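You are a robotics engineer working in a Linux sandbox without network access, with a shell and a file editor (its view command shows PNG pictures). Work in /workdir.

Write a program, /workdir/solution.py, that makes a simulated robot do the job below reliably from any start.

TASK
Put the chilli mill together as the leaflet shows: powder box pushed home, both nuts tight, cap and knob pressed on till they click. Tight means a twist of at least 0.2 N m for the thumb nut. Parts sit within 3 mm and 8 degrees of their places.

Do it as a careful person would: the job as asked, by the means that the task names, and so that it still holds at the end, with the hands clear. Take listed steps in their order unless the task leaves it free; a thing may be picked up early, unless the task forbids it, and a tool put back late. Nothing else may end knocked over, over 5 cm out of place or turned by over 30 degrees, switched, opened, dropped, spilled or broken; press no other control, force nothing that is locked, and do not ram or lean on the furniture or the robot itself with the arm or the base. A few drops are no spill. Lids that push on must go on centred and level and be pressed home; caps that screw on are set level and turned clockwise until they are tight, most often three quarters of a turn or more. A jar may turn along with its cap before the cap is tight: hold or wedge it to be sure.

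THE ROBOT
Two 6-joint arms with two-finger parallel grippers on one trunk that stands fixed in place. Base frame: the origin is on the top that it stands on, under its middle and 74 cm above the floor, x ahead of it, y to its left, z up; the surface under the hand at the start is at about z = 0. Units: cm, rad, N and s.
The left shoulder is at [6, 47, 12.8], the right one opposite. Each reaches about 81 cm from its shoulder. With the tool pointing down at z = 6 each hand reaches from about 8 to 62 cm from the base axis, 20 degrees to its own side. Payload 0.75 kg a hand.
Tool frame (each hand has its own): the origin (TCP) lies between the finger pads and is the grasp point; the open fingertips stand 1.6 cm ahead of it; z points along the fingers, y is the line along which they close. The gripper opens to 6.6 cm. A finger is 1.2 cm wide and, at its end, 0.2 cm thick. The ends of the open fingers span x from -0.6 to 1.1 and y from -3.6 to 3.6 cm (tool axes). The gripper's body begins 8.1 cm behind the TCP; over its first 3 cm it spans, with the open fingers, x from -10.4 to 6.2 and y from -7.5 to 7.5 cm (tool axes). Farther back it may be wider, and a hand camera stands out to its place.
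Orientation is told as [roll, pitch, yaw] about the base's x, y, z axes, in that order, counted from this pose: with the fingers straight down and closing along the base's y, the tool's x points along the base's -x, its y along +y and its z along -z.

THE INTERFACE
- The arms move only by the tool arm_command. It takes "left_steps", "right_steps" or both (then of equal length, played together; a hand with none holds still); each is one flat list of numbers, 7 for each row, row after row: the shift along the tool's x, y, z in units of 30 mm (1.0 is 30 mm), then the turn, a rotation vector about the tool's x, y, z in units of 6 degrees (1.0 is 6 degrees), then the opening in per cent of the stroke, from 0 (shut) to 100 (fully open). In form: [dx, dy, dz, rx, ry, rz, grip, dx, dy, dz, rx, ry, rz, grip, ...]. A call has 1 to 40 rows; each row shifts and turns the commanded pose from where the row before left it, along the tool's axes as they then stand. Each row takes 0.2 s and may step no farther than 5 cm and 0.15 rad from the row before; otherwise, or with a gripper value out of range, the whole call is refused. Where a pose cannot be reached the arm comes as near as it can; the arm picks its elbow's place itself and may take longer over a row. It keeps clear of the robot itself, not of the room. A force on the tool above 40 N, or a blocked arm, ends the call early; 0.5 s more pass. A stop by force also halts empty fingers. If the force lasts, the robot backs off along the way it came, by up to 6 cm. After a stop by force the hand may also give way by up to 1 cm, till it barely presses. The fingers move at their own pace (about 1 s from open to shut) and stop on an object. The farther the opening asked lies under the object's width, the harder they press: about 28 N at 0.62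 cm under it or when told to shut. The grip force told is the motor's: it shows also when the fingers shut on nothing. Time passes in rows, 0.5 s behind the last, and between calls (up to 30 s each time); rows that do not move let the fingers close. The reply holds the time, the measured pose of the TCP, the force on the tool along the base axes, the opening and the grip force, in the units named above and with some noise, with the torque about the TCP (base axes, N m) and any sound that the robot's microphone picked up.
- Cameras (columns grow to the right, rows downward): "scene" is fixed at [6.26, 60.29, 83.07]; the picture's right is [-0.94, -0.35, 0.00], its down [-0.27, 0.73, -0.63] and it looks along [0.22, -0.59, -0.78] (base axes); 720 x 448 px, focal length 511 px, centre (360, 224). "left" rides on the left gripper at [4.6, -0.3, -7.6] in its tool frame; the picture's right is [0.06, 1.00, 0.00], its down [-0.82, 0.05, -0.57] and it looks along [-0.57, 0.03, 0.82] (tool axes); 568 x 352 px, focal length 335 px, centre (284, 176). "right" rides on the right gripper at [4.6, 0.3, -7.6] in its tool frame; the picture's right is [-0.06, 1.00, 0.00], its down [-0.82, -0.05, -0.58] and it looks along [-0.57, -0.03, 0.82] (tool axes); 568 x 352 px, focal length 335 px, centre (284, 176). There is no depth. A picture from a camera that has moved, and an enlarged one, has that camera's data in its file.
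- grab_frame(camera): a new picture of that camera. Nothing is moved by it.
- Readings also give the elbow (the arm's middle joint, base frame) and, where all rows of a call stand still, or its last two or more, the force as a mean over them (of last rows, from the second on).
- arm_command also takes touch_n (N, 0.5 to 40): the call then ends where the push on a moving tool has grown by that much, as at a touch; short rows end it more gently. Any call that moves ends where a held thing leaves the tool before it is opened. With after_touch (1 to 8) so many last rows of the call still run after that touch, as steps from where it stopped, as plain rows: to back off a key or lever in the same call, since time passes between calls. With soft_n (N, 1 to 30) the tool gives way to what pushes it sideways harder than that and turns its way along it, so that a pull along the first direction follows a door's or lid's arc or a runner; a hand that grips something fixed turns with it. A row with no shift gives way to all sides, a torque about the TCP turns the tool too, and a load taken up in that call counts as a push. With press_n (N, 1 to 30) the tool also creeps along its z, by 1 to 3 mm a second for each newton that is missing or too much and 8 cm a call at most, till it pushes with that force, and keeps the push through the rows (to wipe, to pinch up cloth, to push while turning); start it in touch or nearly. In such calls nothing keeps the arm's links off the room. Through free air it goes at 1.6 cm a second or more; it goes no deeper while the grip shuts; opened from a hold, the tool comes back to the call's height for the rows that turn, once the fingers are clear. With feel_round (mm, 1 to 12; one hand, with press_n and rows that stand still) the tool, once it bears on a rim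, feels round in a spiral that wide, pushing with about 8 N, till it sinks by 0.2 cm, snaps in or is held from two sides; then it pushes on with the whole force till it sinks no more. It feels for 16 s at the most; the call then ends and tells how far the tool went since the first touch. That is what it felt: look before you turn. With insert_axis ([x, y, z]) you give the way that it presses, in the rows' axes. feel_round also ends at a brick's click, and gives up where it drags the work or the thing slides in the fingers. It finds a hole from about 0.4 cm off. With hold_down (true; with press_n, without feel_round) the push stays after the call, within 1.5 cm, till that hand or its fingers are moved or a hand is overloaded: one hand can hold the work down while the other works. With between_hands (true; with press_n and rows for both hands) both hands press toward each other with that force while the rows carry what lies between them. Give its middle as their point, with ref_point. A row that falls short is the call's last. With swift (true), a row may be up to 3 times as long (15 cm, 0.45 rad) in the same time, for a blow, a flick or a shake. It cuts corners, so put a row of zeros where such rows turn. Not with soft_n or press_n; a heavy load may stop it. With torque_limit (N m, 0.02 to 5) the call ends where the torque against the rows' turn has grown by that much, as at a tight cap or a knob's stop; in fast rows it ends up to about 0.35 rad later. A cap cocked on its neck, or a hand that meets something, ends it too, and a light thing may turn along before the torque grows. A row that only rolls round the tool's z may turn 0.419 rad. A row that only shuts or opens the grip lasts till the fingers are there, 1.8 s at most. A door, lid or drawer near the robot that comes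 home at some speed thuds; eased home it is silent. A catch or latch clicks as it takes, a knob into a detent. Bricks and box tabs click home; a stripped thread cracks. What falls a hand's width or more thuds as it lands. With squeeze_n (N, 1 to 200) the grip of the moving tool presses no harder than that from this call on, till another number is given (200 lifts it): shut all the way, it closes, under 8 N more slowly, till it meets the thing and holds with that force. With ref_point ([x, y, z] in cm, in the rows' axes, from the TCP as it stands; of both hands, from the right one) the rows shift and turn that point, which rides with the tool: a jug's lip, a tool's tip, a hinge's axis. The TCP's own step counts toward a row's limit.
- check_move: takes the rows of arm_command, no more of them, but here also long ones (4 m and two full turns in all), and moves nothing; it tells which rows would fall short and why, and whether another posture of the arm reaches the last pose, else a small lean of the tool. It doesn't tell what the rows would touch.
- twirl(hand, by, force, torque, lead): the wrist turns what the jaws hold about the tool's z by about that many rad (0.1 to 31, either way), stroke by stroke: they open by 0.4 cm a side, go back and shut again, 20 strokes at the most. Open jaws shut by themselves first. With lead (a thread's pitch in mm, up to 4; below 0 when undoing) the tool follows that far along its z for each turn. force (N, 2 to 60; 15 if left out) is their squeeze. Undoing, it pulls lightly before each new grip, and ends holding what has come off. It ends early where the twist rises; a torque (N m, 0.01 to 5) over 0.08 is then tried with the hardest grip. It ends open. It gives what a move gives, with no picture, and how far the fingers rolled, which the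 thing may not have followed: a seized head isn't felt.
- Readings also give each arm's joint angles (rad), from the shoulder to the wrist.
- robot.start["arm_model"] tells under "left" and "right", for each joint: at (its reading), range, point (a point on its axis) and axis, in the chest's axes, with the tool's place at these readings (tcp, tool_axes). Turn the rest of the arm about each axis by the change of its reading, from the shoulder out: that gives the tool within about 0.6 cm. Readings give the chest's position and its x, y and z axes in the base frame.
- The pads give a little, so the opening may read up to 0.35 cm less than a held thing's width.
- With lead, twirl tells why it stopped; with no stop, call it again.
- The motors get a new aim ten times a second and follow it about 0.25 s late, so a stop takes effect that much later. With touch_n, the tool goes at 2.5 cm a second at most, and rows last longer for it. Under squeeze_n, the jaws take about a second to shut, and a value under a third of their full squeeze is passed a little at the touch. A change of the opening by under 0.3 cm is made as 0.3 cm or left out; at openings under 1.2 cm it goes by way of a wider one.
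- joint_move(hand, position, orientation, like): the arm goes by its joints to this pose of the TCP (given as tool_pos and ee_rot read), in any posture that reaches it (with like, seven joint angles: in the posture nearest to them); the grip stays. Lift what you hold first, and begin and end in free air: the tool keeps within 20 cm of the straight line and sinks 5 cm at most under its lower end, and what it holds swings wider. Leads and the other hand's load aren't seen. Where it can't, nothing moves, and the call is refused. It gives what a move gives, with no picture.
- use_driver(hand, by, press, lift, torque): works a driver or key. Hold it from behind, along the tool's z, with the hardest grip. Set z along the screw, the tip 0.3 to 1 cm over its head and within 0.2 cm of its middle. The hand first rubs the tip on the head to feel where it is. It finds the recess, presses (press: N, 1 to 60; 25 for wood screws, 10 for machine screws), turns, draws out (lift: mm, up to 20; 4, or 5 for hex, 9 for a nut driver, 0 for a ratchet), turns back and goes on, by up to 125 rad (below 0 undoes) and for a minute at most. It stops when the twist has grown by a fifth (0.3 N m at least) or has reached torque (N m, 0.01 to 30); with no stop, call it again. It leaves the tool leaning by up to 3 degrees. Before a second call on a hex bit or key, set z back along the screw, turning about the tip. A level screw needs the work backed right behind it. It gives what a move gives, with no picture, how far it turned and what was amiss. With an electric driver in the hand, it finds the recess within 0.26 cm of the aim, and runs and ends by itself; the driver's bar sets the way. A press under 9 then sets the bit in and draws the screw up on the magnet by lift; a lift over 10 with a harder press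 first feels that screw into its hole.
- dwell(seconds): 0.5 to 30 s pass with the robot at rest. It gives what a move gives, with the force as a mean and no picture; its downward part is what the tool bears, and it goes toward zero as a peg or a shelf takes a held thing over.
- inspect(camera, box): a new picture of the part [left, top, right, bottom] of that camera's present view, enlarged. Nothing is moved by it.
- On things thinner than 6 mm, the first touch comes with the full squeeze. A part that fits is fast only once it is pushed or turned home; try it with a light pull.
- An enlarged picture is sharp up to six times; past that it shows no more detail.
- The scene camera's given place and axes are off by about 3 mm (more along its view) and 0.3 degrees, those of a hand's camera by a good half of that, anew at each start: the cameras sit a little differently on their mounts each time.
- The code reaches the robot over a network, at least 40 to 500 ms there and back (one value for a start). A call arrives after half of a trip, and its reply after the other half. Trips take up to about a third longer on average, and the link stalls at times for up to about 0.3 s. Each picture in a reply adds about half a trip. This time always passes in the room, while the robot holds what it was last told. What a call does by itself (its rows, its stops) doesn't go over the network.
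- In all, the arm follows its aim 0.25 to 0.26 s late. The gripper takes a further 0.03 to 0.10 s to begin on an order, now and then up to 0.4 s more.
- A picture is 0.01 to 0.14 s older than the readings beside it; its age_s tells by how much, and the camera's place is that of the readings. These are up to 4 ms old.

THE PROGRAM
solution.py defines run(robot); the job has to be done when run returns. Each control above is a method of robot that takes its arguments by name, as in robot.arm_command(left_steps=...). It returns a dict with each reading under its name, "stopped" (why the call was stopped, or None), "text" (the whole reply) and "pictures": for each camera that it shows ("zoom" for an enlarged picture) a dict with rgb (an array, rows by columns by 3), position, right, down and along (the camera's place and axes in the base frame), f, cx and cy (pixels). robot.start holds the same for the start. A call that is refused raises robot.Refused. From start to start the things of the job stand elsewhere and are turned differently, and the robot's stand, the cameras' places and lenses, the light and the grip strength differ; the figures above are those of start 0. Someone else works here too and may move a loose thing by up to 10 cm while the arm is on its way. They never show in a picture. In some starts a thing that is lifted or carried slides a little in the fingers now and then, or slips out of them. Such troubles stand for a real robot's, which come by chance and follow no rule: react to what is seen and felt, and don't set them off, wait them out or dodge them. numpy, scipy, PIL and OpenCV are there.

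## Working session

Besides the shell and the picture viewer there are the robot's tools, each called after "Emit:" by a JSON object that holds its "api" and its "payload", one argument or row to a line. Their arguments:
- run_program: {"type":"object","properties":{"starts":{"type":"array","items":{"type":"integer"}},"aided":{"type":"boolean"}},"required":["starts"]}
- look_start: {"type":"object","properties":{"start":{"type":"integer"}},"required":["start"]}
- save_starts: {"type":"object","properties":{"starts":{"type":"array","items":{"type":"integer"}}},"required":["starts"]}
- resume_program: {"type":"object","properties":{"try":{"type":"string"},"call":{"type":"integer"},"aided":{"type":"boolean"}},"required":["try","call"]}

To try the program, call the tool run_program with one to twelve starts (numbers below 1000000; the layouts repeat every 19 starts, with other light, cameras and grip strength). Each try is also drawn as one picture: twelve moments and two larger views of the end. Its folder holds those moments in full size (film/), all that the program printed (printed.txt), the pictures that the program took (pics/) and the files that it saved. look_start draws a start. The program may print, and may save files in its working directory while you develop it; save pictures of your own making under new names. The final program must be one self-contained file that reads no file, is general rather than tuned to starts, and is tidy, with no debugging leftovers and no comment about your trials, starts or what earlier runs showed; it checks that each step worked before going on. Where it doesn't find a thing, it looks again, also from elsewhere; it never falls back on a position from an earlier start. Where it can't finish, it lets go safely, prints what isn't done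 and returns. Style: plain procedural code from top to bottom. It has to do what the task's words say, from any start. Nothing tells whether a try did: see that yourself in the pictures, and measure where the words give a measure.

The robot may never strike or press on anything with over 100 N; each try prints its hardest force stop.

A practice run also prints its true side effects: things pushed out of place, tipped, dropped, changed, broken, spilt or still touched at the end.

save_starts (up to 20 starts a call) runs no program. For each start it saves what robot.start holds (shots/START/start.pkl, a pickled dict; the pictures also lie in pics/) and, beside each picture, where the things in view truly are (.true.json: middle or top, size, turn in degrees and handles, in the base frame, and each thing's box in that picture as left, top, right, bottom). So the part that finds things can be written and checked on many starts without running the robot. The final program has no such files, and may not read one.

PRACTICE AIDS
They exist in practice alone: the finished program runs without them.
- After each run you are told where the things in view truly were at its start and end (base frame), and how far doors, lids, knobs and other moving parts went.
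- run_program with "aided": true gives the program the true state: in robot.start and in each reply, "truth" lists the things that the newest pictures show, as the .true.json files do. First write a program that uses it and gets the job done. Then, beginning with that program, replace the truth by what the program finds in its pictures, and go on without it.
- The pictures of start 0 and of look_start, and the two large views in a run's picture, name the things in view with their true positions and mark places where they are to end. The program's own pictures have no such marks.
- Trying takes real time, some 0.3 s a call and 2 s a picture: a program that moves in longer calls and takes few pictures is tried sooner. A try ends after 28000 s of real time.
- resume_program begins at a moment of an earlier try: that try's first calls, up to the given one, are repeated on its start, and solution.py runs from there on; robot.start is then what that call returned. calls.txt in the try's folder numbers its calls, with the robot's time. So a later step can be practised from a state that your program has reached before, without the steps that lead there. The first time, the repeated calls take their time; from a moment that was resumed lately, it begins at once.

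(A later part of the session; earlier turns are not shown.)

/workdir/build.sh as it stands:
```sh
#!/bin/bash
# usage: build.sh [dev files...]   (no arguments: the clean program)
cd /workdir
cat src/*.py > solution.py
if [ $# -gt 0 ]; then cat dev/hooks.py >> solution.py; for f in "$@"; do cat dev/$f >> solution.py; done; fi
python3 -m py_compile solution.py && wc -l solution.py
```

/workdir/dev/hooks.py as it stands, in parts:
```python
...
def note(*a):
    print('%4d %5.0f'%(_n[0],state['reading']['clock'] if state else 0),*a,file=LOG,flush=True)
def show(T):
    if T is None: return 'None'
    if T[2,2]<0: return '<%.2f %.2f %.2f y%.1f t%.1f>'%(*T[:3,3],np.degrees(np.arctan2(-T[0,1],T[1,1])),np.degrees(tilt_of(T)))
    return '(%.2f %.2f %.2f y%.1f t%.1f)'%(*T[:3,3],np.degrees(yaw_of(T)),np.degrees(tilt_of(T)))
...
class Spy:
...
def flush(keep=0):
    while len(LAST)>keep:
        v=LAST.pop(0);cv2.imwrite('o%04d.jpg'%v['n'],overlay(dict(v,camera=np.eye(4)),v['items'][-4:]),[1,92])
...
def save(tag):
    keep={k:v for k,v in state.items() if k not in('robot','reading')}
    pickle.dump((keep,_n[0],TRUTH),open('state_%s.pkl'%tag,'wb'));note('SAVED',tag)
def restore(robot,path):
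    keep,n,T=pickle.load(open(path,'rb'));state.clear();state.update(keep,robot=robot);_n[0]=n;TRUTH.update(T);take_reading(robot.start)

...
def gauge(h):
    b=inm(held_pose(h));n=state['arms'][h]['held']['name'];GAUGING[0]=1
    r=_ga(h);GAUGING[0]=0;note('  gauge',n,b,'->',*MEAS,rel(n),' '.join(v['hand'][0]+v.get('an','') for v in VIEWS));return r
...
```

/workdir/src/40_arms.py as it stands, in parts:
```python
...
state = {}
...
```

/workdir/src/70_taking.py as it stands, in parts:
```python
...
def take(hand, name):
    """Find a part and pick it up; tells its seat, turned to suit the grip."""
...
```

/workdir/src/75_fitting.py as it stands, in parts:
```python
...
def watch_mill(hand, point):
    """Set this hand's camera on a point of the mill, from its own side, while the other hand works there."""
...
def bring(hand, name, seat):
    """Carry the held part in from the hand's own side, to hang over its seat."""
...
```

```bash
cd /workdir; cat src/50_calib.py src/60_finding.py src/65_mill.py
```

```text
# ---------------------------------------------------------------- calibration

# The readings are off by an offset in each joint and in each hand camera's mount. A Kalman filter learns these,
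# together with the mill's place (x, y, yaw), from every picture in which the mill is fitted.
SLOTS = {"left": 0, "right": 12, "mill": 24}


def start_calibration():
    arm = [0.02, 0.015, 0.015, 0.035, 0.035, 0.055] + [0.18] * 3 + [0.004] * 3
    state["mean"] = np.zeros(27)
    state["doubt"] = np.diag(np.array(arm * 2 + [10.0, 10.0, 1.0]) ** 2)


def joint_offsets(hand):
    return state["mean"][SLOTS[hand]:][:6]


def mill_place():
    x, y, yaw = state["mean"][SLOTS["mill"]:]
    return frame((x, y, 0), yaw=yaw)


def set_mill_place(pose, shift, angle):
    span = slice(SLOTS["mill"], None)
    state["mean"][span] = pose[0, 3], pose[1, 3], yaw_of(pose)
    state["doubt"][span, :] = state["doubt"][:, span] = 0
    state["doubt"][span, span] = np.diag([shift, shift, angle]) ** 2


def camera_in_tool(view):
    return twisted(view["mount"], state["mean"][SLOTS[view["hand"]] + 6:][:6])


def aim_view(view):
    """Set the view's camera by the present calibration; tells how it moves with the calibration's numbers."""
    hand = view["hand"]
    pose, motion = forward(hand, view["joints"] + joint_offsets(hand))
    view.update(tool=pose, camera=pose @ camera_in_tool(view))
    rows = np.zeros((6, len(state["mean"])))
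    rows[:, SLOTS[hand]:][:, :6] = lever(view["camera"][:3, 3] - pose[:3, 3]) @ motion
    rows[:, SLOTS[hand] + 6:][:, :6] = np.kron(np.eye(2), pose[:3, :3])
    return rows


def seeming_motion(view):
    """How the mill's seeming pose in the view depends on the calibration, and the doubt that is left beyond that."""
    reach = lever(mill_place()[:3, 3] - view["camera"][:3, 3])
    rows = -reach @ aim_view(view)
    rows[:, SLOTS["mill"]:] = np.eye(6)[:, [0, 1, 5]]
    return rows, reach @ spread(0.08, 0.004) @ reach.T


def learn(view, found):
    """Fold one fitted pose of the mill into the calibration, and tell that pose anew."""
    in_camera = inverse(view["camera"]) @ found["pose"]
    before = state["mean"].copy()
    for _ in range(3):
        rows, noise = seeming_motion(view)
        miss = twist_between(mill_place(), view["camera"] @ in_camera) + rows @ (state["mean"] - before)
        gain = state["doubt"] @ rows.T @ np.linalg.inv(rows @ state["doubt"] @ rows.T + noise + 2 * found["doubt"])
        state["mean"] = before + gain @ miss
    state["doubt"] = state["doubt"] - gain @ rows @ state["doubt"]
    state["doubt"] = (state["doubt"] + state["doubt"].T) / 2
    aim_view(view)
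    return view["camera"] @ in_camera


def look(hand, at=None, zoom=1.0):
    """A new view from a hand's camera, enlarged round the point `at` if asked."""
    if zoom > 1:
        whole = state["arms"][hand]["whole view"]
        whole["camera"] = tool(hand) @ camera_in_tool(whole)
        half = whole["centre"] / zoom
        middle = np.clip(project(whole, at), half, 2 * whole["centre"] - half)
        box = [float(value) for value in np.r_[middle - half, middle + half]]
        return hand_view(hand, state["robot"].inspect(camera=hand, box=box)["pictures"]["zoom"])
    return hand_view(hand, state["robot"].grab_frame(camera=hand)["pictures"][hand])


def hand_view(hand, picture):
    """A hand camera's picture prepared for fitting, with the fingers blanked out."""
    arm = state["arms"][hand]
    told = frame(picture["position"], square_up(np.stack([picture[key] for key in ("right", "down", "along")], 1)))
    view = make_view(picture, told)
    if "whole view" not in arm:
        mount = inverse(forward(hand, arm["joints"])[0]) @ told
        arm["whole view"] = {"hand": hand, "mount": mount, "f": view["f"], "centre": view["centre"]}
    mount = arm["whole view"]["mount"]
    arm["joints"] = solve(hand, told @ inverse(mount), arm["joints"])
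    view.update(hand=hand, mount=mount, joints=arm["joints"], white=arm["white"])
    aim_view(view)
    for side in (-1, 1):
        edge = side * (arm["width"] / 2 - 0.15)
        outline = [(1.15, edge, 1.55), (-0.25, edge, 1.5), (-1.6, edge, -4.8), (-1.6, edge + 12 * side, -4.8),
                   (-0.5, edge + 12 * side, 0.4)]
        cv2.fillPoly(view["covered"], [project(view, carry(view["tool"], outline)).round().astype(np.int32)], 1)
    return view


# ---------------------------------------------------------------- finding things

SIDE = {"left": 1, "right": -1}
HIGH = 24.0                                 # at this height the empty fingers clear everything on the table

# How each thing is sought: the height of its foot, the yaws to try, and the least rating that counts as found.
SOUGHT = {
    "mill": (0.0, np.arange(18) * np.pi / 18, 1.1),
    "tray": (0.0, np.radians(np.arange(-12, 13, 4)), 1.3),
    "box": (TRAY_FLOOR, np.arange(24) * np.pi / 12, 1.0),
    "stand": (TRAY_FLOOR + 0.4, np.arange(6) * np.pi / 12, 1.6),
    "ring": (TRAY_FLOOR, [0], 1.0),
    "hopper": (TRAY_FLOOR, [0], 1.0),
    "bar": (1.0, np.arange(18) * np.pi / 18, 1.35),
    "nut": (TRAY_FLOOR, [0], 1.4),
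    "spacer": (TRAY_FLOOR, [0], 1.0),
    "crank": (0.9, np.arange(24) * np.pi / 12, 1.1),
    "cap": (TRAY_FLOOR, [0], 0.5),
    "knob": (TRAY_FLOOR, [0], 1.8),
}


def kind_of(name):
    return name.split()[-1]


def on_bench(points):
    """Where loose things may lie: within reach, and short of the leaflet with its pictures of them."""
    x, y = points[..., 0], np.abs(points[..., 1])
    return (x > 4) & (y < 60) & (x < np.where(y > 24, 60, 50))


def clear_of_mill(points):
    return on_bench(points) & (np.abs(carry(inverse(mill_place()), points)[..., :2]) > (7.5, 6.5)).any(-1)


def park(hand):
    travel(hand, hand_pose((20, SIDE[hand] * 33, 27), 0.0), HIGH, opening=STROKE)


def lookout(hand, x, y):
    """Look down on the table round a point, from high up."""
    pose = hand_pose((x - 12, y, 30), 0.0)
    while posture(hand, pose) is None:
        shoulder = state["arms"][hand]["shoulder"]
        away = np.linalg.norm(pose[:2, 3] - shoulder[:2])
        pose = shifted(pose, np.sign(30 - away) * heading(bearing_from(hand, pose[:3, 3])))
        pose = hand_pose(pose[:3, 3], np.arctan2(y - pose[1, 3], x - pose[0, 3]))
    travel(hand, pose, HIGH, opening=STROKE)
    return look(hand)


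def learn_white(view):
    """Take the camera's colour cast from the tray that fills most of this view."""
    pixels = np.argwhere(view["covered"][::4, ::4] == 0)[:, ::-1] * 4
    spots = on_level(view, pixels, TRAY_FLOOR)
    column, row = pixels[(spots[:, 0] < 45) & (np.abs(np.abs(spots[:, 1]) - 28) < 17)].T
    tones = view["tones"][row, column]
    view["white"] = np.median(tones[tones[:, 0] > np.percentile(tones[:, 0], 90) - 0.35], axis=0)
    state["arms"][view["hand"]]["white"] = view["white"]


def rating(view, kind, found, others=()):
    shape = SHAPES[kind]
    return (likeness(view, shape, found["pose"], others) + found["share"]) * paint_share(view, shape, PAINTS[kind], found["pose"])


def pose_doubt(kind, shift, height, tilt=0.012):
    tilt = max(tilt, {"crank": 0.18, "bar": 0.03}.get(kind, 0.0))
    return spread((shift, shift, height), (tilt, tilt, 0.1 if len(SOUGHT[kind][1]) > 1 else 0.001))


def spot(view, kind, allowed=clear_of_mill, height=0.3, tilt=0.012):
    """The pose of the best thing of this kind in the view, or None."""
    level, yaws, best = SOUGHT[kind]
    pose = None
    for guess in scan(view, SHAPES[kind], PAINTS[kind], frame(level * UP), yaws, allowed, 4):
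        found = fit([view], SHAPES[kind], guess, pose_doubt(kind, 0.4 + height / 2, height, tilt))
        if rating(view, kind, found) > best:
            best, pose = rating(view, kind, found), found["pose"]
    return pose


def hand_shape(width):
    steps = ((0.9, 0.8, -0.5, 1.5), (1.3, 2.2, -3.0, -0.5), (1.8, 4.0, -8.1, -3.0))
    return [block((-10.4, -7.5, -16), (6.2, 7.5, -8.1), BLACK)] + [
        block((-wide, side * width / 2, back), (wide + 0.2, side * (width / 2 + thick), front), BLACK)
        for wide, thick, back, front in steps for side in (-1, 1)]


def built(but=None):
    """The mill with the parts that are on it, as one shape."""
    return SHAPES["mill"] + [solid for name, seat in state["fitted"].items() if name != but
                             for solid in placed(SHAPES[kind_of(name)], seat)]


def in_the_way(view, but=None):
    """What may hide something in this view: the other hand, and the parts that are held."""
    hand = other(view["hand"])
    solids = [(hand_shape(state["arms"][hand]["width"]), tool(hand))]
    for holder, arm in state["arms"].items():
        if arm["held"] and arm["held"]["name"] != but:
            solids.append((SHAPES[kind_of(arm["held"]["name"])], tool(holder) @ arm["held"]["pose"]))
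    return solids


def fit_mill(view, slack=0.0):
    """Fit the mill near where it is taken to be; tells too how far off that is, in standard deviations."""
    rows, noise = seeming_motion(view)
    doubt = rows @ state["doubt"] @ rows.T + 2 * noise
    found = fit([view], built(), mill_place(), doubt + spread((slack, slack, 0), (0, 0, slack / 10)), in_the_way)
    miss = twist_between(mill_place(), found["pose"])
    return dict(found, surprise=np.sqrt(miss @ np.linalg.solve(doubt + 2 * found["doubt"], miss)))


def sight_mill(view, learning=True):
    """The mill's pose as this view shows it, or None. It is sought farther off if it isn't where it was."""
    for moved in (False, True):
        if moved:
            pose = spot(view, "mill", on_bench, 1.0, 0.04)
            if pose is None:
                return None
            known = mill_place()
            pose = pose @ frame(yaw=np.pi * (abs(wrap(yaw_of(pose) - yaw_of(known))) > np.pi / 2))
            set_mill_place(pose, 1.0, 0.05)
        found = fit_mill(view, 0.4)
        if found["share"] > 0.55 and found["count"] > 20:
            if found["surprise"] > 3:
                set_mill_place(mill_place(), 0.7, 0.07)
            return learn(view, found) if learning or found["surprise"] > 3 else found["pose"]
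    set_mill_place(known, 1.0, 0.05)
    return None


def view_mill(hand, yaw):
    """Look at the mill with the camera facing about that way; tells the view and the mill's pose in it."""
    centre = mill_place()[:3, 3]
    inward = -heading(bearing_from(hand, centre))
    for lean, back, nearer in [(lean, back, nearer) for nearer in range(0, 16, 3) for lean, back in ((0, 7), (0.25, 11), (0.45, 16))]:
        pose = hand_pose(centre + (24 - 6 * lean) * UP - back * heading(yaw) + nearer * inward, yaw, lean)
        if posture(hand, pose) is not None and pose[0, 3] > 9:
            travel(hand, pose, HIGH)
            view = look(hand)
            return view, sight_mill(view)
    return None, None


def label_shows(view, mill):
    """Whether the face at the mill's -y bears the light label; None if the view doesn't show that face."""
    across, up = np.meshgrid(np.linspace(-1, 1, 16), np.linspace(0, 1, 4))
    lightness = []
    for x, z, percentile in ((3.2 * across, 5.6 + up, 70), (4.2 * np.sign(across) + 1.8 * across, 3 + 3 * up, 50)):
        points = carry(mill, np.dstack([x, 0 * x + FACE_Y, z]).reshape(-1, 3))
        pixels = project(view, points)
        seen = in_sight(view, pixels)
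        if unit(points.mean(0) - view["camera"][:3, 3]) @ mill[:3, 1] < 0.3 or seen.mean() < 0.35:
            return None
        lightness.append(np.percentile(sample(view["tones"], pixels[None, seen])[0, :, 0], percentile))
    return bool(lightness[0] - lightness[1] > 0.47)


def study_mill(hand):
    """Find the mill, calibrate this hand on it from several sides, and tell its front from its back if they show."""
    for x, y in ((32, 3 * SIDE[hand]), (36, -6 * SIDE[hand]), (22, 0), (32, 12 * SIDE[hand]), (44, 0)):
        if sight_mill(lookout(hand, x, y)) is not None:
            break
    else:
        raise Trouble("the mill was not found")
    toward = bearing_from(hand, mill_place()[:3, 3]) + 0.5 * SIDE[hand]
    square = toward + np.clip(wrap(yaw_of(mill_place()) + np.pi / 2 - toward, np.pi), -1.0, 1.0)
    for yaw in (square, square + (0.9 if square < toward else -0.9)):
        view, mill = view_mill(hand, yaw)
        for half_turn in (0, np.pi) if mill is not None else ():
            label = label_shows(view, mill @ frame(yaw=half_turn))
            if label is not None and "front known" not in state:
                state["mean"][-1] += half_turn + np.pi * (not label)
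                state["front known"] = True


def study_tray(hand):
    """Find the hand's tray and keep a view that is centred on it."""
    for x, y in ((33, mill_place()[1, 3] + 29 * SIDE[hand]), (33, 22 * SIDE[hand]), (33, 36 * SIDE[hand])):
        view = lookout(hand, x, y)
        tray = spot(view, "tray", lambda points: SIDE[hand] * points[:, 1] > 8)
        if tray is not None:
            state["things"][hand + " tray"] = tray
            return
    raise Trouble("the %s tray was not found" % hand)


def survey():
    for hand in HANDS:
        hand_view(hand, state["robot"].start["pictures"][hand])
    set_mill_place(frame((32, 0, 0)), 0.1, 0.01)
    for hand in HANDS[::-1]:
        learn_white(lookout(hand, 32, 32 * SIDE[hand]))
    for hand in HANDS:
        study_mill(hand)
        study_tray(hand)
    if "front known" not in state:
        raise Trouble("the mill's front was not told from its back")


def watch(hand, point, yaw, distance, leans=(0.0, 0.2, 0.4, 0.6)):
    """Aim the hand's camera at a point from that far off, facing `yaw`, with the first lean that is within reach."""
    for lean in leans:
        pose = hand_pose(point, yaw, lean) @ frame((0.47 * distance - 4.6, 0, 7.6 - 0.88 * distance))
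        if posture(hand, pose) is not None:
            travel(hand, pose, HIGH, opening=STROKE)
            return True
    return False


def search_for(hand, kind):
    """Look over the hand's side of the table for a part, first round its tray; tells the view and the part's pose."""
    x, y = state["things"][hand + " tray"][:2, 3]
    for dx, dy in ((1, 0), (8, -9), (8, 9), (-9, -9), (-9, 9), (16, 0), (0, -20), (0, 20), (-16, 0)):
        view = lookout(hand, x + dx, np.clip(y + dy * SIDE[hand], -52, 52))
        pose = spot(view, kind)
        if pose is not None:
            return view, pose
    raise Trouble("the %s was not found" % kind)


# ---------------------------------------------------------------- bringing the mill within reach of both hands

WORK_YAW = np.radians(170)                  # the front faces the left arm and the posts stand abreast of the right one


def room_for_mill(mill):
    """The least gap between the mill's foot and a tray."""
    along = np.linspace(-1, 1, 15)
    outline = np.vstack([np.c_[7.5 * along, 0 * along + 6.5 * side, 0 * along] for side in (-1, 1)])
    return min((np.abs(carry(inverse(state["things"][hand + " tray"]) @ mill, outline)[:, :2]) - (14, 15.5)).max(1).min()
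               for hand in HANDS)


def workplace():
    def cost(mill):
        left, right = (np.linalg.norm((mill[:3, 3] - state["arms"][hand]["shoulder"])[:2]) for hand in HANDS)
        return max(left, right + 1) + 0.4 * abs(mill[0, 3] - 19.5) + 5 * max(0, 1.2 - room_for_mill(mill))

    return min((frame((x, y, 0), yaw=WORK_YAW) for x in np.arange(18, 21.1, 0.5) for y in np.arange(-10, 10, 0.25)), key=cost)


def legs(mill, goal):
    """The mill's way to the goal in short legs. It turns midway between the trays, where it has room."""
    middle = np.mean([state["things"][hand + " tray"][1, 3] for hand in HANDS])
    poses = []
    while len(poses) < 30:
        spin = wrap(yaw_of(goal) - yaw_of(mill))
        shift = (goal[:3, 3] if abs(spin) < 0.35 else np.array([22.0, middle, 0])) - mill[:3, 3]
        if abs(spin) < 0.1 and np.all(np.abs(shift[:2]) < (1.0, 0.6)):
            break
        mill = frame(mill[:3, 3] + np.clip(shift, (-2.5, -1.5, 0), (2.5, 1.5, 0)), yaw=yaw_of(mill) + np.clip(spin, -0.28, 0.28))
        poses.append(mill)
    return poses


def legs_within_reach(hand, grip, poses):
    """How many of the mill's poses the hand can follow in this grip, and the longest stretch among them."""
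    last, longest = None, 0.0
    for count, mill in enumerate(poses):
        joints = posture(hand, mill @ grip)
        if joints is None or abs(joints[5]) > 2.6 or last is not None and abs(joints[5] - last[5]) > 1:
            return count, -longest
        last, longest = joints, max(longest, stretch(hand, mill @ grip))
    return len(poses), -longest


def take_mill(goal):
    """Pinch the top plate between its outer edge and its hole, with the hand that can take it farthest."""
    way = [mill_place()] + legs(mill_place(), goal)
    grips = [(hand, hand_pose((0, side * 3.95, 8.7), yaw) @ frame((-0.2, 0, 0)))
             for hand in HANDS for side in (-1, 1) for yaw in (0, np.pi)]
    hand, grip = max(grips, key=lambda choice: legs_within_reach(*choice, way))
    if legs_within_reach(hand, grip, way)[0] < 2:
        raise Trouble("the mill is out of reach")
    if np.linalg.norm(tool(other(hand))[:2, 3] - mill_place()[:2, 3]) < 24:
        park(other(hand))
    travel(hand, within_reach(hand, shifted(mill_place() @ grip, 10 * UP)), HIGH - 3, opening=STROKE)
    mill = sight_mill(look(hand))
    if mill is None or np.linalg.norm(mill[:2, 3] - way[0][:2, 3]) > 1.5:
        return None
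    slide(hand, shifted(mill @ grip, 3.5 * UP), opening=5.2)
    mill = sight_mill(look(hand))
    if mill is None:
        return None
    creep(hand, shifted(mill @ grip, 1.6 * UP), gaps=(0.8, 0.0), within=0.1)
    slide(hand, mill @ grip, step=0.5, allow=0, touch_n=8)
    if 3.2 < set_fingers(hand, 0, squeeze_n=200) < 5.0:
        return hand
    let_go(hand, 5.2, 10 * UP)
    return None


def drag_mill(hand, goal):
    """Lead the pinched mill leg by leg, looking after each, for as long as the hand can follow."""
    height = tool(hand)[2, 3]
    for _ in range(24):
        mill, start = mill_place(), tool(hand)
        way = legs(mill, goal)
        grip = inverse(mill) @ start
        if not way or legs_within_reach(hand, grip, [mill, way[0]])[0] < 2:
            return
        reply = follow(hand, line(start, shifted(way[0] @ grip, 0.3 * (height - start[2, 3]) * UP), 1.0), rest=1)
        set_mill_place(tool(hand) @ inverse(grip), 0.7, 0.07)
        mill = sight_mill(look(hand), learning=False)
        if mill is None:
            return
        set_mill_place(mill, 0.7, 0.07)
        if reply["stopped"] or state["arms"][hand]["width"] < 3.0:
            return


def place_mill():
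    goal = workplace()
    for _ in range(7):
        miss = twist_between(mill_place(), goal)
        if abs(miss[0]) < 1.6 and abs(miss[1]) < 1.0 and abs(miss[5]) < 0.14:
            return
        hand = take_mill(goal)
        if hand:
            drag_mill(hand, goal)
            let_go(hand, 5.2, 10 * UP)
            set_mill_place(mill_place(), 0.7, 0.07)
        if not hand or sight_mill(look(hand)) is None:
            hand = min(HANDS, key=lambda hand: np.linalg.norm(tool(hand)[:2, 3] - mill_place()[:2, 3]))
            study_mill(hand)
    raise Trouble("the mill could not be brought within reach of both hands")
```

```bash
cd /workdir; cat src/70_taking.py src/75_fitting.py; echo ------; cat dev/hooks.py; echo -----; cat dev/t1.py dev/t2.py dev/t3.py; cat dev/last.sh dev/ov.py dev/src.py
```

```text
# ---------------------------------------------------------------- taking parts

ALL_ROUND = np.arange(16) * np.pi / 8
ACROSS = (0.0, np.pi)                       # facing along the posts, square to the view of the hand that watches
PAD = frame((-0.2, 0, 0))                   # the pads' middle lies a little to the side of the TCP


def upright_grips(height, yaws=ALL_ROUND):
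    return [hand_pose((0, 0, height), yaw) @ PAD for yaw in yaws]


# For each part: the hand that fits it, the tool's possible poses on it, its width there, the ways that the tool
# may face at the mill, and the height over its seat at which it is brought in.
PARTS = {
    "box": {"hand": "left", "grips": [hand_pose((-1.9 * np.cos(yaw), -3.7, 3.0), yaw) for yaw in ACROSS], "width": 1.0},
    "spindle": {"hand": "left", "grips": upright_grips(9.6, ALL_ROUND[::4]), "width": 0.9, "facings": ACROSS, "over": 4.2},
    "ring": {"hand": "left", "grips": [hand_pose((0, 0, 2.6), yaw, 0.7) @ frame((-0.1, 0, -0.1)) for yaw in ALL_ROUND],
             "width": 4.2, "facings": (np.pi / 2,), "over": 13.3},
    "hopper": {"hand": "left", "width": 0.25, "facings": (0.0,), "over": 12.3,
               "grips": [frame(yaw=yaw) @ frame((0, -4.15, 4.8), turn([0.27, 0, 0]) @ FINGERS_DOWN) @ PAD for yaw in ALL_ROUND]},
    "bar": {"hand": "right", "grips": upright_grips(1.1, ACROSS), "width": 2.4, "facings": ACROSS, "over": 6.7},
    "nut": {"hand": "right", "grips": [hand_pose((0, 0, 1.9), yaw) for yaw in ALL_ROUND], "width": 2.6,
            "facings": ACROSS, "over": 2.8},
    "spacer": {"hand": "right", "grips": upright_grips(1.9), "width": 1.9, "facings": ACROSS, "over": 6.0},
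    "crank": {"hand": "right", "grips": upright_grips(1.7, ACROSS), "width": 2.0, "facings": ACROSS, "over": 4.0},
    "cap": {"hand": "right", "grips": upright_grips(1.8), "width": 1.8, "facings": ACROSS, "over": 2.5},
    "knob": {"hand": "right", "grips": upright_grips(2.9), "width": 2.65, "facings": ACROSS, "over": 4.0},
}


def along(pose, distance):
    return pose @ frame((0, 0, distance))


def held_pose(hand):
    return tool(hand) @ state["arms"][hand]["held"]["pose"]


def tool_for(hand, pose):
    """Where the tool has to be for the held part to have this pose."""
    return pose @ inverse(state["arms"][hand]["held"]["pose"])


def sought_as(name):
    return "stand" if name == "spindle" else kind_of(name)


def strain(hand, poses):
    """How awkward it is for the arm to take up these poses."""
    cost = 0.0
    for pose in poses:
        joints = posture(hand, pose)
        if joints is None:
            return np.inf
        cost += max(0, stretch(hand, pose) - 54) ** 2 / 10 + 0.3 * joints[3] ** 2 + 0.1 * joints[5] ** 2
    return cost


def surface(shape, pose):
    return carry(pose, np.vstack([edges_of(solid, eye, 0.6)[0] for solid in shape for eye in ((90, 0, 0), (0, 90, 0))]))


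def neighbours(hand, name, view, pose):
    """Points on what stands round a part: the mill, the tray's rim and the other loose parts in the view."""
    points = [surface(built(), mill_place()), surface(SHAPES["tray"], state["things"][hand + " tray"])]
    loose = {sought_as(part) for part in SEATS if part not in state["fitted"] and part != name
             and PARTS[kind_of(part)]["hand"] == hand}
    for kind in sorted(loose):
        near = spot(view, kind, lambda spots: np.abs(np.linalg.norm((spots - pose[:3, 3])[:, :2], axis=1) - 9) < 7)
        if near is not None:
            points.append(surface(SHAPES[kind], near))
    return np.vstack(points)


def crowding(pose, opening, points):
    """How badly the hand at this pose comes too near the points."""
    points = carry(inverse(pose), points)
    gap = min(np.maximum(solid["corners"].min(0) - points, points - solid["corners"].max(0)).max(1).min()
              for solid in hand_shape(opening))
    return 10 * max(0, 1.0 - gap) ** 2


def seats_for(name, grip):
    """The turns of the part's seat at which the tool, in this grip, faces as it may."""
    facings = PARTS[kind_of(name)].get("facings")
    own = np.arctan2(-grip[0, 1], grip[1, 1])
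    return [frame(SEATS[name][:3, 3], yaw=yaw - own) for yaw in facings] if facings else [SEATS[name]]


def best_grip(hand, name, pose, points):
    """The grip and the turn of the seat that suit the arm best, both where the part lies and at the mill."""
    part, choices = PARTS[kind_of(name)], []
    for grip in part["grips"]:
        here = strain(hand, [pose @ grip, shifted(pose @ grip, 3 * UP)])
        here += crowding(pose @ grip, part["width"] + 1.6, points) + crowding(along(pose @ grip, -3.5), STROKE, points)
        for seat in seats_for(name, grip):
            there = mill_place() @ seat @ grip
            choices.append((here + strain(hand, [there, shifted(there, part.get("over", 2) * UP)]), grip, seat))
    cost, grip, seat = min(choices, key=lambda choice: choice[0])
    if cost == np.inf:
        raise Trouble("the %s lies out of reach" % name)
    return grip, seat


def seen_at(view, kind, guess, shift, height):
    """The part's pose if the view shows it near the guess, else None."""
    found = fit([view], SHAPES[kind], guess, pose_doubt(kind, shift, height))
    return found["pose"] if rating(view, kind, found) > 0.8 * SOUGHT[kind][2] else None


def holds(hand, name):
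    return -0.4 < state["arms"][hand]["width"] - PARTS[kind_of(name)]["width"] < 0.25


def grasp(hand, name, pose, grip):
    """Close in on a part by sight and shut the fingers on it; tells whether it is in the hand."""
    kind, opening = sought_as(name), PARTS[kind_of(name)]["width"] + 1.6
    travel(hand, within_reach(hand, along(pose @ grip, -7)), HIGH - 4, opening=STROKE)
    pose = seen_at(look(hand), kind, pose, 0.6, 0.3)
    if pose is None:
        return False
    slide(hand, along(pose @ grip, -3.5))
    pose = seen_at(look(hand), kind, pose, 0.25, 0.25)
    if pose is None:
        return False
    set_fingers(hand, opening)
    creep(hand, pose @ grip, way=(pose @ grip)[:3, 2], gaps=(2.2, 1.3, 0.6, 0.25, 0.0))
    set_fingers(hand, 0, squeeze_n=200)
    if holds(hand, name):
        state["arms"][hand]["held"] = {"name": name, "pose": inverse(grip)}
        slide(hand, within_reach(hand, shifted(tool(hand), 3.5 * UP)), step=0.9)
        if holds(hand, name):
            return True
    let_go(hand, opening, -5 * tool(hand)[:3, 2])
    return False


def take(hand, name):
    """Find a part and pick it up; tells its seat, turned to suit the grip."""
    for _ in range(5):
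        view, pose = search_for(hand, sought_as(name))
        grip, seat = best_grip(hand, name, pose, neighbours(hand, name, view, pose))
        if grasp(hand, name, pose, grip):
            return seat
    raise Trouble("the %s could not be picked up" % name)


# ---------------------------------------------------------------- bringing a held part to its seat

def watch_mill(hand, point):
    """Set this hand's camera on a point of the mill, from its own side, while the other hand works there."""
    state["watched"] = np.array(point, float)
    facing = yaw_of(mill_place()) + SIDE[hand] * np.pi / 2
    leans = (0.3, 0.4, 0.5) if point[2] < 8 else (0.6, 0.5, 0.7, 0.4)
    if not any(watch(hand, carry(mill_place(), point), facing + swing, 31, leans) for swing in (0, 0.3, -0.3)):
        raise Trouble("the %s hand cannot watch the mill" % hand)
    set_mill_place(mill_place(), 0.5, 0.03)
    if sight_mill(look(hand)) is None:
        raise Trouble("the mill is not to be seen")


def anchor(view):
    """Set the view's camera so that it shows the mill just where that is taken to be, if it shows enough of it."""
    found = fit_mill(view)
    if found["share"] < 0.45 or found["count"] < 25:
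        return False
    view["camera"] = mill_place() @ inverse(found["pose"]) @ view["camera"]
    return True


def both_views(hand):
    """An enlarged view from the other hand, which watches, and this hand's own: those that show the mill."""
    watched = look(other(hand), carry(mill_place(), state["watched"]), 1.8)
    sight_mill(watched, learning=False)
    return [view for view in (watched, look(hand)) if anchor(view)]


def measure(views, name, guess, doubt):
    return fit(views, SHAPES[kind_of(name)], guess, doubt, lambda view: in_the_way(view, name) + [(built(name), mill_place())])


def grip_doubt(hand, slip):
    """The doubt of the held part's pose: a little all round, and `slip` in the plane of the finger pads."""
    motion = lever(held_pose(hand)[:3, 3] - tool(hand)[:3, 3]) @ np.kron(np.eye(2), tool(hand)[:3, :3])
    return spread(0.12, 0.006) + motion @ spread((slip, 0, slip), (0.005, slip / 4, slip / 12)) @ motion.T


def gauge(hand):
    """Measure how the held part lies toward the mill; tells whether it was seen in the hand."""
    held, views = state["arms"][hand]["held"], both_views(hand)
    firm, slipped = (measure(views, held["name"], held_pose(hand), grip_doubt(hand, slip)) for slip in (0.04, 0.4))
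    found = slipped if slipped["share"] > firm["share"] + 0.08 else firm
    if found["share"] > 0.4:
        held["pose"] = inverse(tool(hand)) @ found["pose"]
    return found["share"] > 0.4


def above(hand, seat, height):
    """The tool's pose that holds the part that high over its seat."""
    return tool_for(hand, shifted(mill_place() @ seat, height * UP))


def height_over(hand, seat):
    return held_pose(hand)[2, 3] - seat[2, 3]


def bring(hand, name, seat):
    """Carry the held part in from the hand's own side, to hang over its seat."""
    hover = above(hand, seat, PARTS[kind_of(name)]["over"])
    travel(hand, shifted(hover, -8 * SIDE[hand] * mill_place()[:3, 1]), hover[2, 3])
    slide(hand, hover, step=2.0)
    view = look(hand)
    found = fit_mill(view)
    if found["share"] > 0.55 and found["count"] > 25:
        learn(view, found)


def sink(hand, seat, height, step=0.35):
    """Creep down till the held part is that high over its seat, keeping its foot over the seat."""
    count = max(1, int(np.ceil((height_over(hand, seat) - height) / step)))
    gaps = step * np.arange(count)[::-1]
    creep(hand, above(hand, seat, height), state["arms"][hand]["held"]["pose"][:3, 3], gaps=gaps, within=0.3)


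def enter(hand, seat, mouth):
    """Lower the held part into a fit that begins `mouth` over its seat. On the rim it is rubbed round, lightly."""
    sink(hand, seat, mouth + 0.15)
    follow(hand, [above(hand, seat, mouth - depth) for depth in (0.1, 0.35)], allow=FINE, rest=1)
    follow(hand, [above(hand, seat, mouth - 0.35)], allow=FINE, rest=1)
    for radius in (0.07, 0.13, 0.19, 0.25):
        if height_over(hand, seat) < mouth - 0.2:
            break
        ring = [shifted(seat, radius * heading(angle)) for angle in np.linspace(0, 2.5 * np.pi, 16)]
        follow(hand, [above(hand, place, mouth - 0.35) for place in ring], allow=RUBBING, rest=1)
    return height_over(hand, seat) < mouth - 0.2


def lower(hand, seat, height):
    """Go straight down from where the fit has taken the part, till it is that high over its seat."""
    goal = shifted(tool(hand), (height - height_over(hand, seat)) * UP)
    follow(hand, line(tool(hand), goal, 0.4), allow=FINE)
    follow(hand, [goal], allow=FINE, rest=1)


def seated(hand, name, seat):
    """Look whether the part lies at its seat, and note where it is."""
    found = measure(both_views(hand), name, mill_place() @ seat, spread(0.2, 0.025))
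    pose = inverse(mill_place()) @ found["pose"]
    state["fitted"][name] = pose
    return found["share"] > 0.4 and np.linalg.norm(pose[:3, 3] - seat[:3, 3]) < 0.25 and tilt_of(pose) < 0.08


------

# ================= development hooks =================
import pickle, time, traceback, os
np.set_printoptions(precision=2,suppress=True,linewidth=200)
LOG=open('log.txt','a'); _t0=time.time(); _n=[0]
def note(*a):
    print('%4d %5.0f'%(_n[0],state['reading']['clock'] if state else 0),*a,file=LOG,flush=True)
def show(T):
    if T is None: return 'None'
    if T[2,2]<0: return '<%.2f %.2f %.2f y%.1f t%.1f>'%(*T[:3,3],np.degrees(np.arctan2(-T[0,1],T[1,1])),np.degrees(tilt_of(T)))
    return '(%.2f %.2f %.2f y%.1f t%.1f)'%(*T[:3,3],np.degrees(yaw_of(T)),np.degrees(tilt_of(T)))
def overlay(view,items,gap=4):
    im=np.ascontiguousarray(view['rgb'][...,::-1]).copy()
    cs,_=cv2.findContours(view['covered'],cv2.RETR_LIST,cv2.CHAIN_APPROX_SIMPLE);cv2.drawContours(im,cs,-1,(255,100,0),1)
    for i,(sh,T,oth) in enumerate(items):
        e=visible_edges(view,sh,T,oth,gap=gap)
        for a in e['pixels']: im[int(a[1]),int(a[0])]=[(0,255,0),(255,255,0),(255,0,255),(0,255,255)][i%4]
    return im
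TRUTH={};NUTS=[]
NAMES={'mill':'chilli mill','box':'powder box','spindle':'burr spindle','ring':'ring burr','hopper':'brass hopper','bar':'red bridge bar','nut':'thumb nut','spacer':'white spacer','crank':'black crank','cap':'domed cap','knob':'wooden crank knob','stand':'burr spindle'}
class Spy:
    def __init__(s,r): s.r=r; s.start=r.start; s.Refused=r.Refused; s.keep(r.start)
    def keep(s,o):
        n=[t for t in o.get('truth',[]) if t['name']=='thumb nut']
        if n: NUTS[:]=n
        for t in o.get('truth',[]): TRUTH[t['name']]=dict(t,n=_n[0])
    def __getattr__(s,k):
        def f(**a):
            _n[0]+=1
            o=getattr(s.r,k)(**a); s.keep(o)
            ex=[l[:170].replace('the commanded pose','cp').replace('the force on the tool','force') for l in o['text'].split('\n') if l and not l.startswith(('clock','left_','right_','chest','taken','left joints','right joints','stops so far')) and 'times; it has' not in l]
            if o['stopped'] or ex: note('   !',k,{x:(np.round(y,2).tolist() if not isinstance(y,str) else y) for x,y in a.items() if 'steps' not in x},ex or o['stopped'])
            return o
        return f
def truth(n):
    n=kind_of(n);t=TRUTH.get(NAMES.get(n,n))
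    if n=='nut': return [(t['centre'],t['yaw'],t['tilt']) for t in NUTS]
    return t and (t['centre'],t['yaw'],t['tilt'],t['foot_top_z'],'@%d'%t['n'])
def rel(n):
    m=TRUTH.get('chilli mill');n=kind_of(n)
    ts=NUTS if n=='nut' else [TRUTH.get(NAMES[n])]
    if not m or not ts or not ts[0]: return ''
    M=inverse(frame(m['centre'][:2]+[0],yaw=np.radians(m['yaw'])))
    return 'REL '+' '.join('%s y%d t%d z%s'%(carry(M,t['centre'])[:2],wrap(t['yaw']-m['yaw'],360),t['tilt'],t['foot_top_z']) for t in ts)
_fit=fit;_hv=hand_view;LAST=[]
def flush(keep=0):
    while len(LAST)>keep:
        v=LAST.pop(0);cv2.imwrite('o%04d.jpg'%v['n'],overlay(dict(v,camera=np.eye(4)),v['items'][-4:]),[1,92])
def hand_view(h,p):
    flush(2);v=_hv(h,p);v['n']=_n[0];v['items']=[];LAST.append(v)
    pickle.dump(({k:v[k] for k in ('camera','tool','hand','white','covered')},{k:p[k] for k in ('rgb','f','cx','cy')},dict(TRUTH),state['arms'][h]['held'],dict(state['fitted']),mill_place(),state['arms'][h]['width']),open('v%04d.pkl'%_n[0],'wb'))
    return v
def fit(views,shape,guess,doubt,others=lambda v:()):
    f=_fit(views,shape,guess,doubt,others);f['moved']=twist_between(guess,f['pose'])
    for v in views:
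        C=inverse(v['camera']);v['last']=f
        v['items']=[i for i in v['items'] if i[0][0] is not shape[0]]+[(shape,C@f['pose'],[(s,C@T) for s,T in others(v)])]
    return f
_sm=sight_mill
def sight_mill(view,learning=True):
    p=_sm(view,learning);f=view.get('last')
    if learning or view.get('sur',9)>2: note('  mill',view['hand'][0],'%.2f %d s%.1f'%(f['share'],f['count'],view.get('sur',0)),f['moved'][:3],show(p),TRUTH and truth('mill')[:2] if 'chilli mill' in TRUTH else '')
    return p
def save(tag):
    keep={k:v for k,v in state.items() if k not in('robot','reading')}
    pickle.dump((keep,_n[0],TRUTH),open('state_%s.pkl'%tag,'wb'));note('SAVED',tag)
def restore(robot,path):
    keep,n,T=pickle.load(open(path,'rb'));state.clear();state.update(keep,robot=robot);_n[0]=n;TRUTH.update(T);take_reading(robot.start)

def inm(T): return show(inverse(mill_place())@T) if T is not None else None
_an=anchor
def anchor(view):
    c=view['camera'].copy();r=_an(view);f=view['last'];view['an']='%.2f/%d'%(f['share'],f['count']);return r
_me=measure;MEAS=[]
def measure(views,name,guess,doubt):
    f=_me(views,name,guess,doubt);MEAS.append('%.2f/%d %s'%(f['share'],f['count'],inm(f['pose'])));MEAS[:]=MEAS[-2:];f['views']=views;VIEWS[:]=views
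    if not GAUGING[0]: note('  meas',name,inm(guess),'->',MEAS[-1],rel(name),' '.join(v['hand'][0]+v.get('an','') for v in views))
    return f
_ga=gauge;GAUGING=[0];VIEWS=[]
def gauge(h):
    b=inm(held_pose(h));n=state['arms'][h]['held']['name'];GAUGING[0]=1
    r=_ga(h);GAUGING[0]=0;note('  gauge',n,b,'->',*MEAS,rel(n),' '.join(v['hand'][0]+v.get('an','') for v in VIEWS));return r
def st(tag,h):
    note(tag,inm(held_pose(h)) if state['arms'][h]['held'] else inm(tool(h)),state['reading'].get(h+'_mean force',state['reading'][h+'_force']),state['arms'][h]['width'])
_fm=fit_mill
def fit_mill(view,slack=0.):
    f=_fm(view,slack);view['sur']=f['surprise'];return f
_fo=follow;TRACE=[0]
def follow(h,poses,**k):
    r=_fo(h,poses,**k)
    if TRACE[0]:
        M=mill_place()[:3,:3];t=twist_between(poses[-1],tool(h));note('      .',inm(held_pose(h) if state['arms'][h]['held'] else tool(h)),'err',t[:3]@M,t[3:]@M*57,r[h+'_force'])
    return r
_bg=best_grip
def best_grip(h,name,P,pts):
    g,s=_bg(h,name,P,pts);note('  grip',name,show(P),truth(name),show(P@g),show(s@g),'crowd %.1f'%crowding(P@g,PARTS[kind_of(name)]['width']+1.6,pts));return g,s
_sa=seen_at
def seen_at(v,k,g,a,b):
    P=_sa(v,k,g,a,b);note('    seen',k,show(v['last']['pose']),'%.2f'%rating(v,k,v['last']),'' if P is not None else 'NOT THERE');return P
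_gr=grasp
def grasp(h,name,P,g):
    r=_gr(h,name,P,g);note('  grasp',name,r,state['arms'][h]['width']);return r
_en=enter
def enter(h,seat,mouth,*a,**k):
    n=_n[0];r=_en(h,seat,mouth,*a,**k);st('  enter %.2f %s in %d calls'%(mouth,r,_n[0]-n),h);return r
_lo=lower
def lower(h,*a):
    _lo(h,*a);st('  lowered',h)
-----
def put(h,name,near,mouths,rest,opening,away):
    seat=take(h,name);bring(h,name,seat);state['seat']=seat;save(name+'0')
    slide(h,above(h,seat,near),1.5);gauge(h)
    sink(h,seat,mouths[0]+1.0,.6);gauge(h)
    for m in mouths: enter(h,seat,m)
    lower(h,seat,rest)
    let_go(h,opening,away*tool(h)[:3,2]);note('SEATED',seated(h,name,seat));save(name)
def run(robot):
    robot=Spy(robot);restore(robot,'/workdir/runs/027_start29/state_spindle.pkl')
    try:
        h='left';watch_mill('right',(0,0,11))
        put(h,'ring',3.5,[.8],.1,5.0,-6)
        put(h,'hopper',4.5,[1.3],-.05,1.4,-8)
    except Exception: note(traceback.format_exc())
    flush()
def run(robot):
    robot=Spy(robot);set_up(robot)
    rng=np.random.default_rng(1)
    travel('right',hand_pose((20,-35,26),0),26)
    for h,g0 in (('left',hand_pose((20,8,21),-1.2)),('right',hand_pose((22,-14,12),1.0))):
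      if h=='right': travel('left',hand_pose((20,35,26),0),26)
      for allow in ([.7,0,0,0,0,0],[0]*6,[.7,0,.5,.5,.5,0]):
        for i in range(4):
            g=twisted(g0,rng.normal(size=6)*[2,2,.5,.02,.02,.3])
            travel(h,shifted(g,1.6*UP),g[2,3]+6);d0=twist_between(g,tool(h))
            n=creep(h,g,allow=np.array(allow));d=twist_between(g,tool(h))
            follow(h,[shifted(tool(h),-.6*UP)],allow=0);d2=twist_between(g,tool(h))
            note(h,allow,d0[:3],n,d[:3],(d[3:]*1000).round(),d2[:3])
def run(robot):
    robot=Spy(robot);set_up(robot);log=[]
    def shot(h,tag):
        o=robot.grab_frame(camera=h);hand_view(h,o['pictures'][h]);log.append((h,tag,state['reading'],o['pictures'][h]))
    for h in HANDS: log.append((h,'start',robot.start,robot.start['pictures'][h]))
    travel('right',hand_pose((20,-36,30),0),26);shot('right','tray')
    for h,s in (('left',1),('right',-1)):
        travel(h,hand_pose((20,s*7,28),-s*.35,.1),26);shot(h,'mill')
        travel(h,hand_pose((21,s*22,31),0),26);shot(h,'tray')
        travel(h,hand_pose((33,s*24,28),0),26);shot(h,'tray')
        travel(h,hand_pose((33,s*38,28),0),26);shot(h,'tray')
        if h=='left': travel(h,hand_pose((20,s*36,30),0),26);shot(h,'tray')
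    pickle.dump((robot.start,log,TRUTH),open('log.pkl','wb'))
    print(os.getcwd(),os.path.exists('/workdir/src'))
#!/bin/bash
# last.sh [n runs] : print the logs
cd /workdir; for d in $(ls -d runs/* | tail -${1:-1}); do echo $d; sed 's,err \[[^]]*\] \[[^]]*\],,' $d/log.txt | cut -c1-${2:-220}; done
import sys,glob,os
from mont import mont
# ov.py [run] n1 n2 ... : montage of overlays
a=sys.argv[1:];d=sorted(glob.glob('/workdir/runs/*'))[-1]
if a and '_' in a[0]: d='/workdir/runs/'+a.pop(0)
fs=[d+'/o%04d.jpg'%int(x) for x in a] if a else sorted(glob.glob(d+'/o*.jpg'))[-9:]
print([os.path.basename(f) for f in fs]);mont(fs,'/workdir/pics/a.png',3 if len(fs)>4 else 2,rot=True)
import glob,pickle,sys
for _f in sorted(glob.glob('/workdir/src/*.py')): exec(compile(open(_f).read(),_f,'exec'))
np.set_printoptions(precision=2,suppress=True,linewidth=200)
np.seterr(all='ignore')
from mont import mont
def campose(p): return frame(p['position'],square_up(np.stack([p['right'],p['down'],p['along']],1)))
def overlay(view,items,k=1,gap=3):
    im=cv2.resize(np.ascontiguousarray(view['rgb'][...,::-1]),None,fx=k,fy=k,interpolation=cv2.INTER_CUBIC)
    cs,_=cv2.findContours(view['covered'],cv2.RETR_LIST,cv2.CHAIN_APPROX_SIMPLE);cv2.drawContours(im,[c*k for c in cs],-1,(255,100,0),1)
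    for i,(sh,T) in enumerate(items):
        e=visible_edges(view,sh,T,[it for j,it in enumerate(items) if j!=i],gap=gap)
        for a in e['pixels']: im[int(a[1]*k),int(a[0]*k)]=[(0,255,0),(255,255,0),(255,0,255),(0,255,255)][i%4]
    return im
def lv(run,n):
    import glob
    d=glob.glob('/workdir/runs/%s*'%run)[0]
    k,p,T,held,fitted,M,w=pickle.load(open('%s/v%04d.pkl'%(d,n),'rb'))
    v=make_view(p,k['camera']);v.update(k,truth=T,held=held,fitted=fitted,mill=M,width=w);return v
def show(T):
    return '(%.2f %.2f %.2f y%.1f t%.1f)'%(*T[:3,3],np.degrees(yaw_of(T)),np.degrees(tilt_of(T)))
def refine(make,p0,vp,doubt,rounds=4,prior=.15):
    """fit shape parameters p (dict) over views [(view,pose,others)]"""
    p=dict(p0);keys=list(p);vp=[list(x) for x in vp]
    for r in range(rounds):
        N=np.eye(len(keys))/prior**2;b=-N@np.array([p[k]-p0[k] for k in keys]);sh=make(p);shares=[]
        for x in vp:
            v,P=x[0],x[1];oth=x[2] if len(x)>2 else ()
            f=fit([v],sh,P,doubt,lambda v:oth);P=x[1]=f['pose'];shares.append(f['share'])
            e=visible_edges(v,sh,P,oth,gap=3);miss,cl=snap(v,e,5 if r<2 else 3)
            A=np.einsum('ni,nij->nj',e['normals'],pixel_motion(v,e['points'],P[:3,3]));B=[]
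            near=carry(inverse(P),v['camera'][:3,3]);loc=carry(inverse(P),e['points'])
            from scipy.spatial import cKDTree
            def cloud(s): 
                q=[edges_of(so,near,.01) for so in s if so['weight']>0];return np.vstack([a for a,_ in q]),np.vstack([a for _,a in q])
            for k in keys:
                c,t=cloud(make({**p,k:p[k]+.02}));i=cKDTree(c).query(loc)[1];d=c[i]-loc;d-=t[i]*(d*t[i]).sum(1)[:,None]
                B.append(((project(v,carry(P,loc+d))-e['pixels'])*e['normals']).sum(1)/.02)
            B=np.array(B).T;w=e['weights']*cl/(1+(miss/(2.5 if r<2 else 1))**2)**2
            H=np.linalg.inv(A.T@(w[:,None]*A)+np.linalg.inv(doubt));AB=A.T@(w[:,None]*B)
            N+=B.T@(w[:,None]*B)-AB.T@H@AB;b+=B.T@(w*miss)-AB.T@H@(A.T@(w*miss))
        d=np.linalg.solve(N,b)
        for k,x in zip(keys,d): p[k]+=x
    sd=np.sqrt(np.diag(np.linalg.inv(N)))
    print(' '.join('%s=%.3f(%.3f)'%(k,p[k],s) for k,s in zip(keys,sd)),np.array(shares))
    return p,vp
```

View /workdir/pics/a.png

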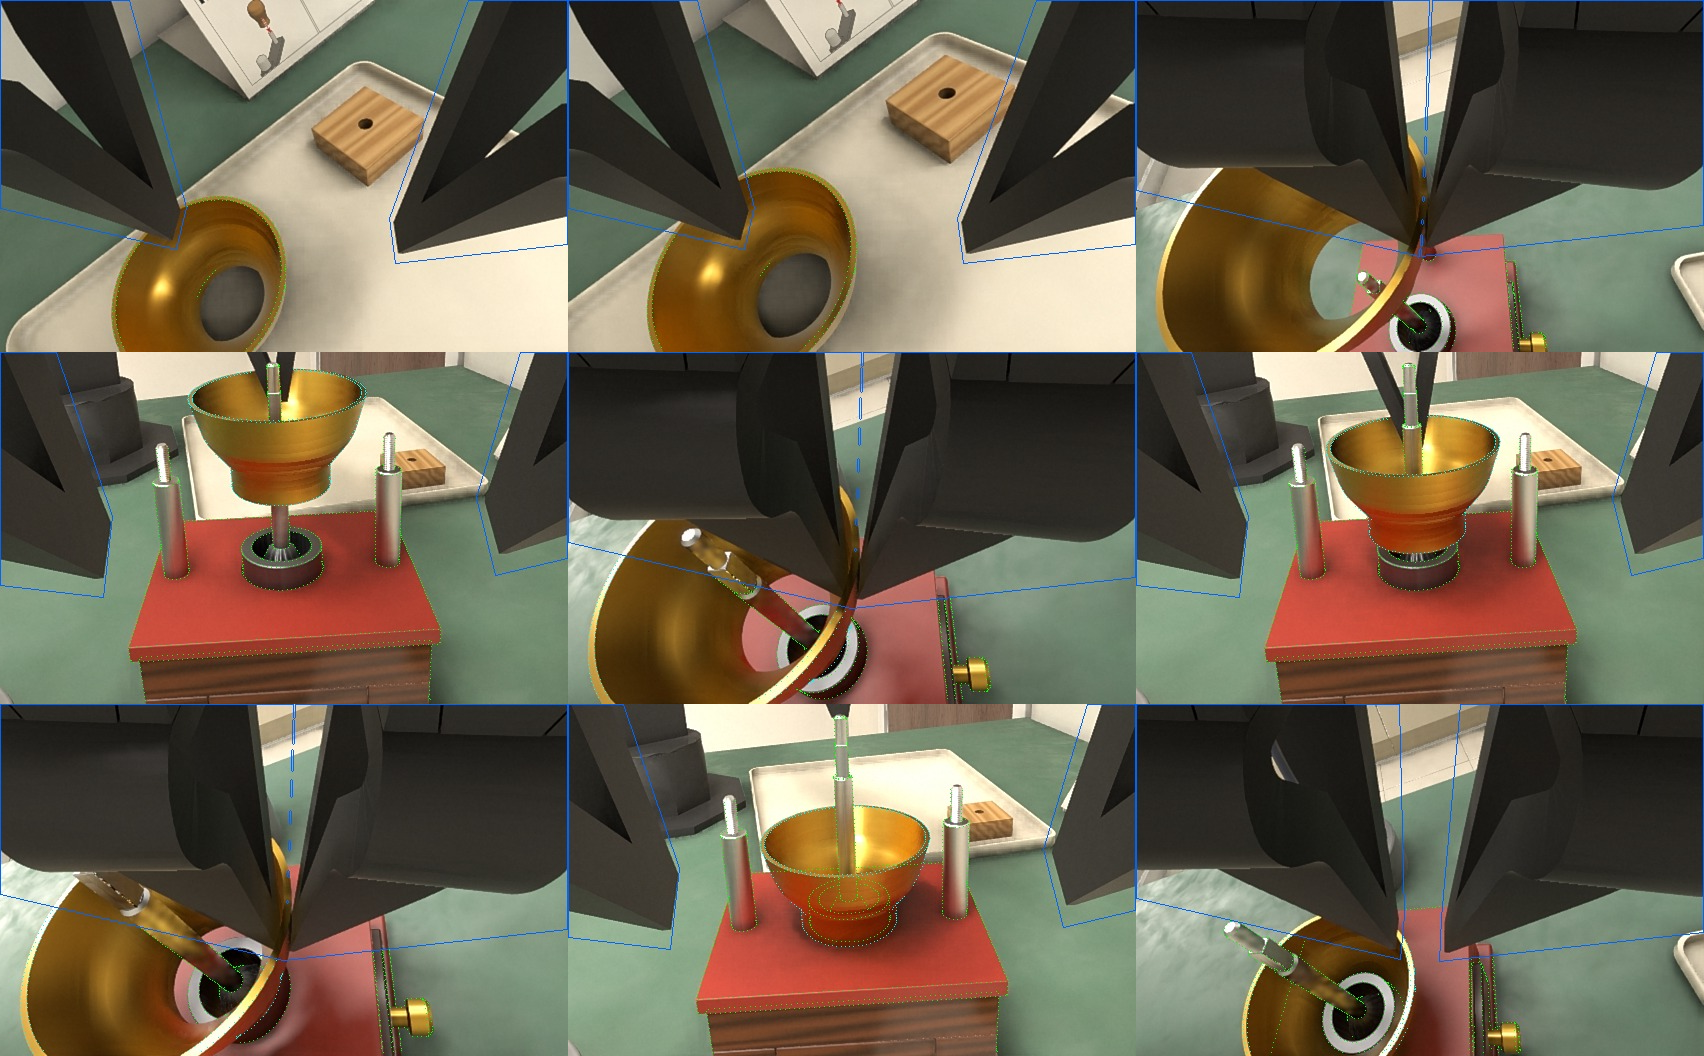

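View /workdir/start0/pics/000_scene.png

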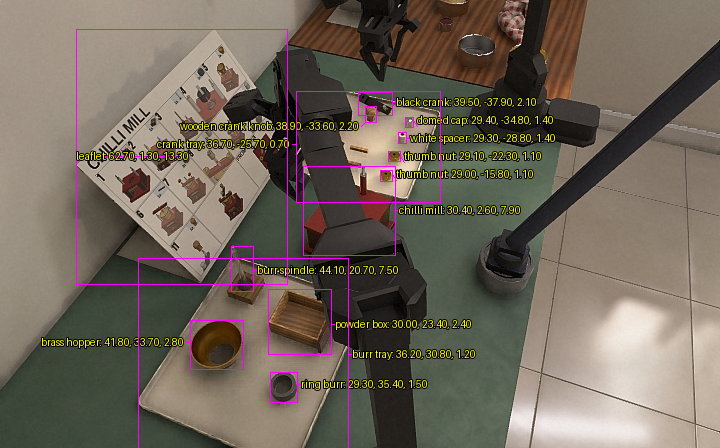

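```bash
cd /workdir; cat > dev/t1.py <<'EOF'
def run(robot):
    robot=Spy(robot);restore(robot,'/workdir/runs/028_start29/state_hopper.pkl')
    try:
        h='right';watch_mill('left',(0,0,15));name='bar'
        note(state['fitted'].keys(),[show(p) for p in state['fitted'].values()])
        seat=take(h,name);bring(h,name,seat);state['seat']=seat;gauge(h);save(name+'0')
    except Exception: note(traceback.format_exc())
    flush()
EOF
./build.sh t1.py
```

```text
1564 solution.py
```

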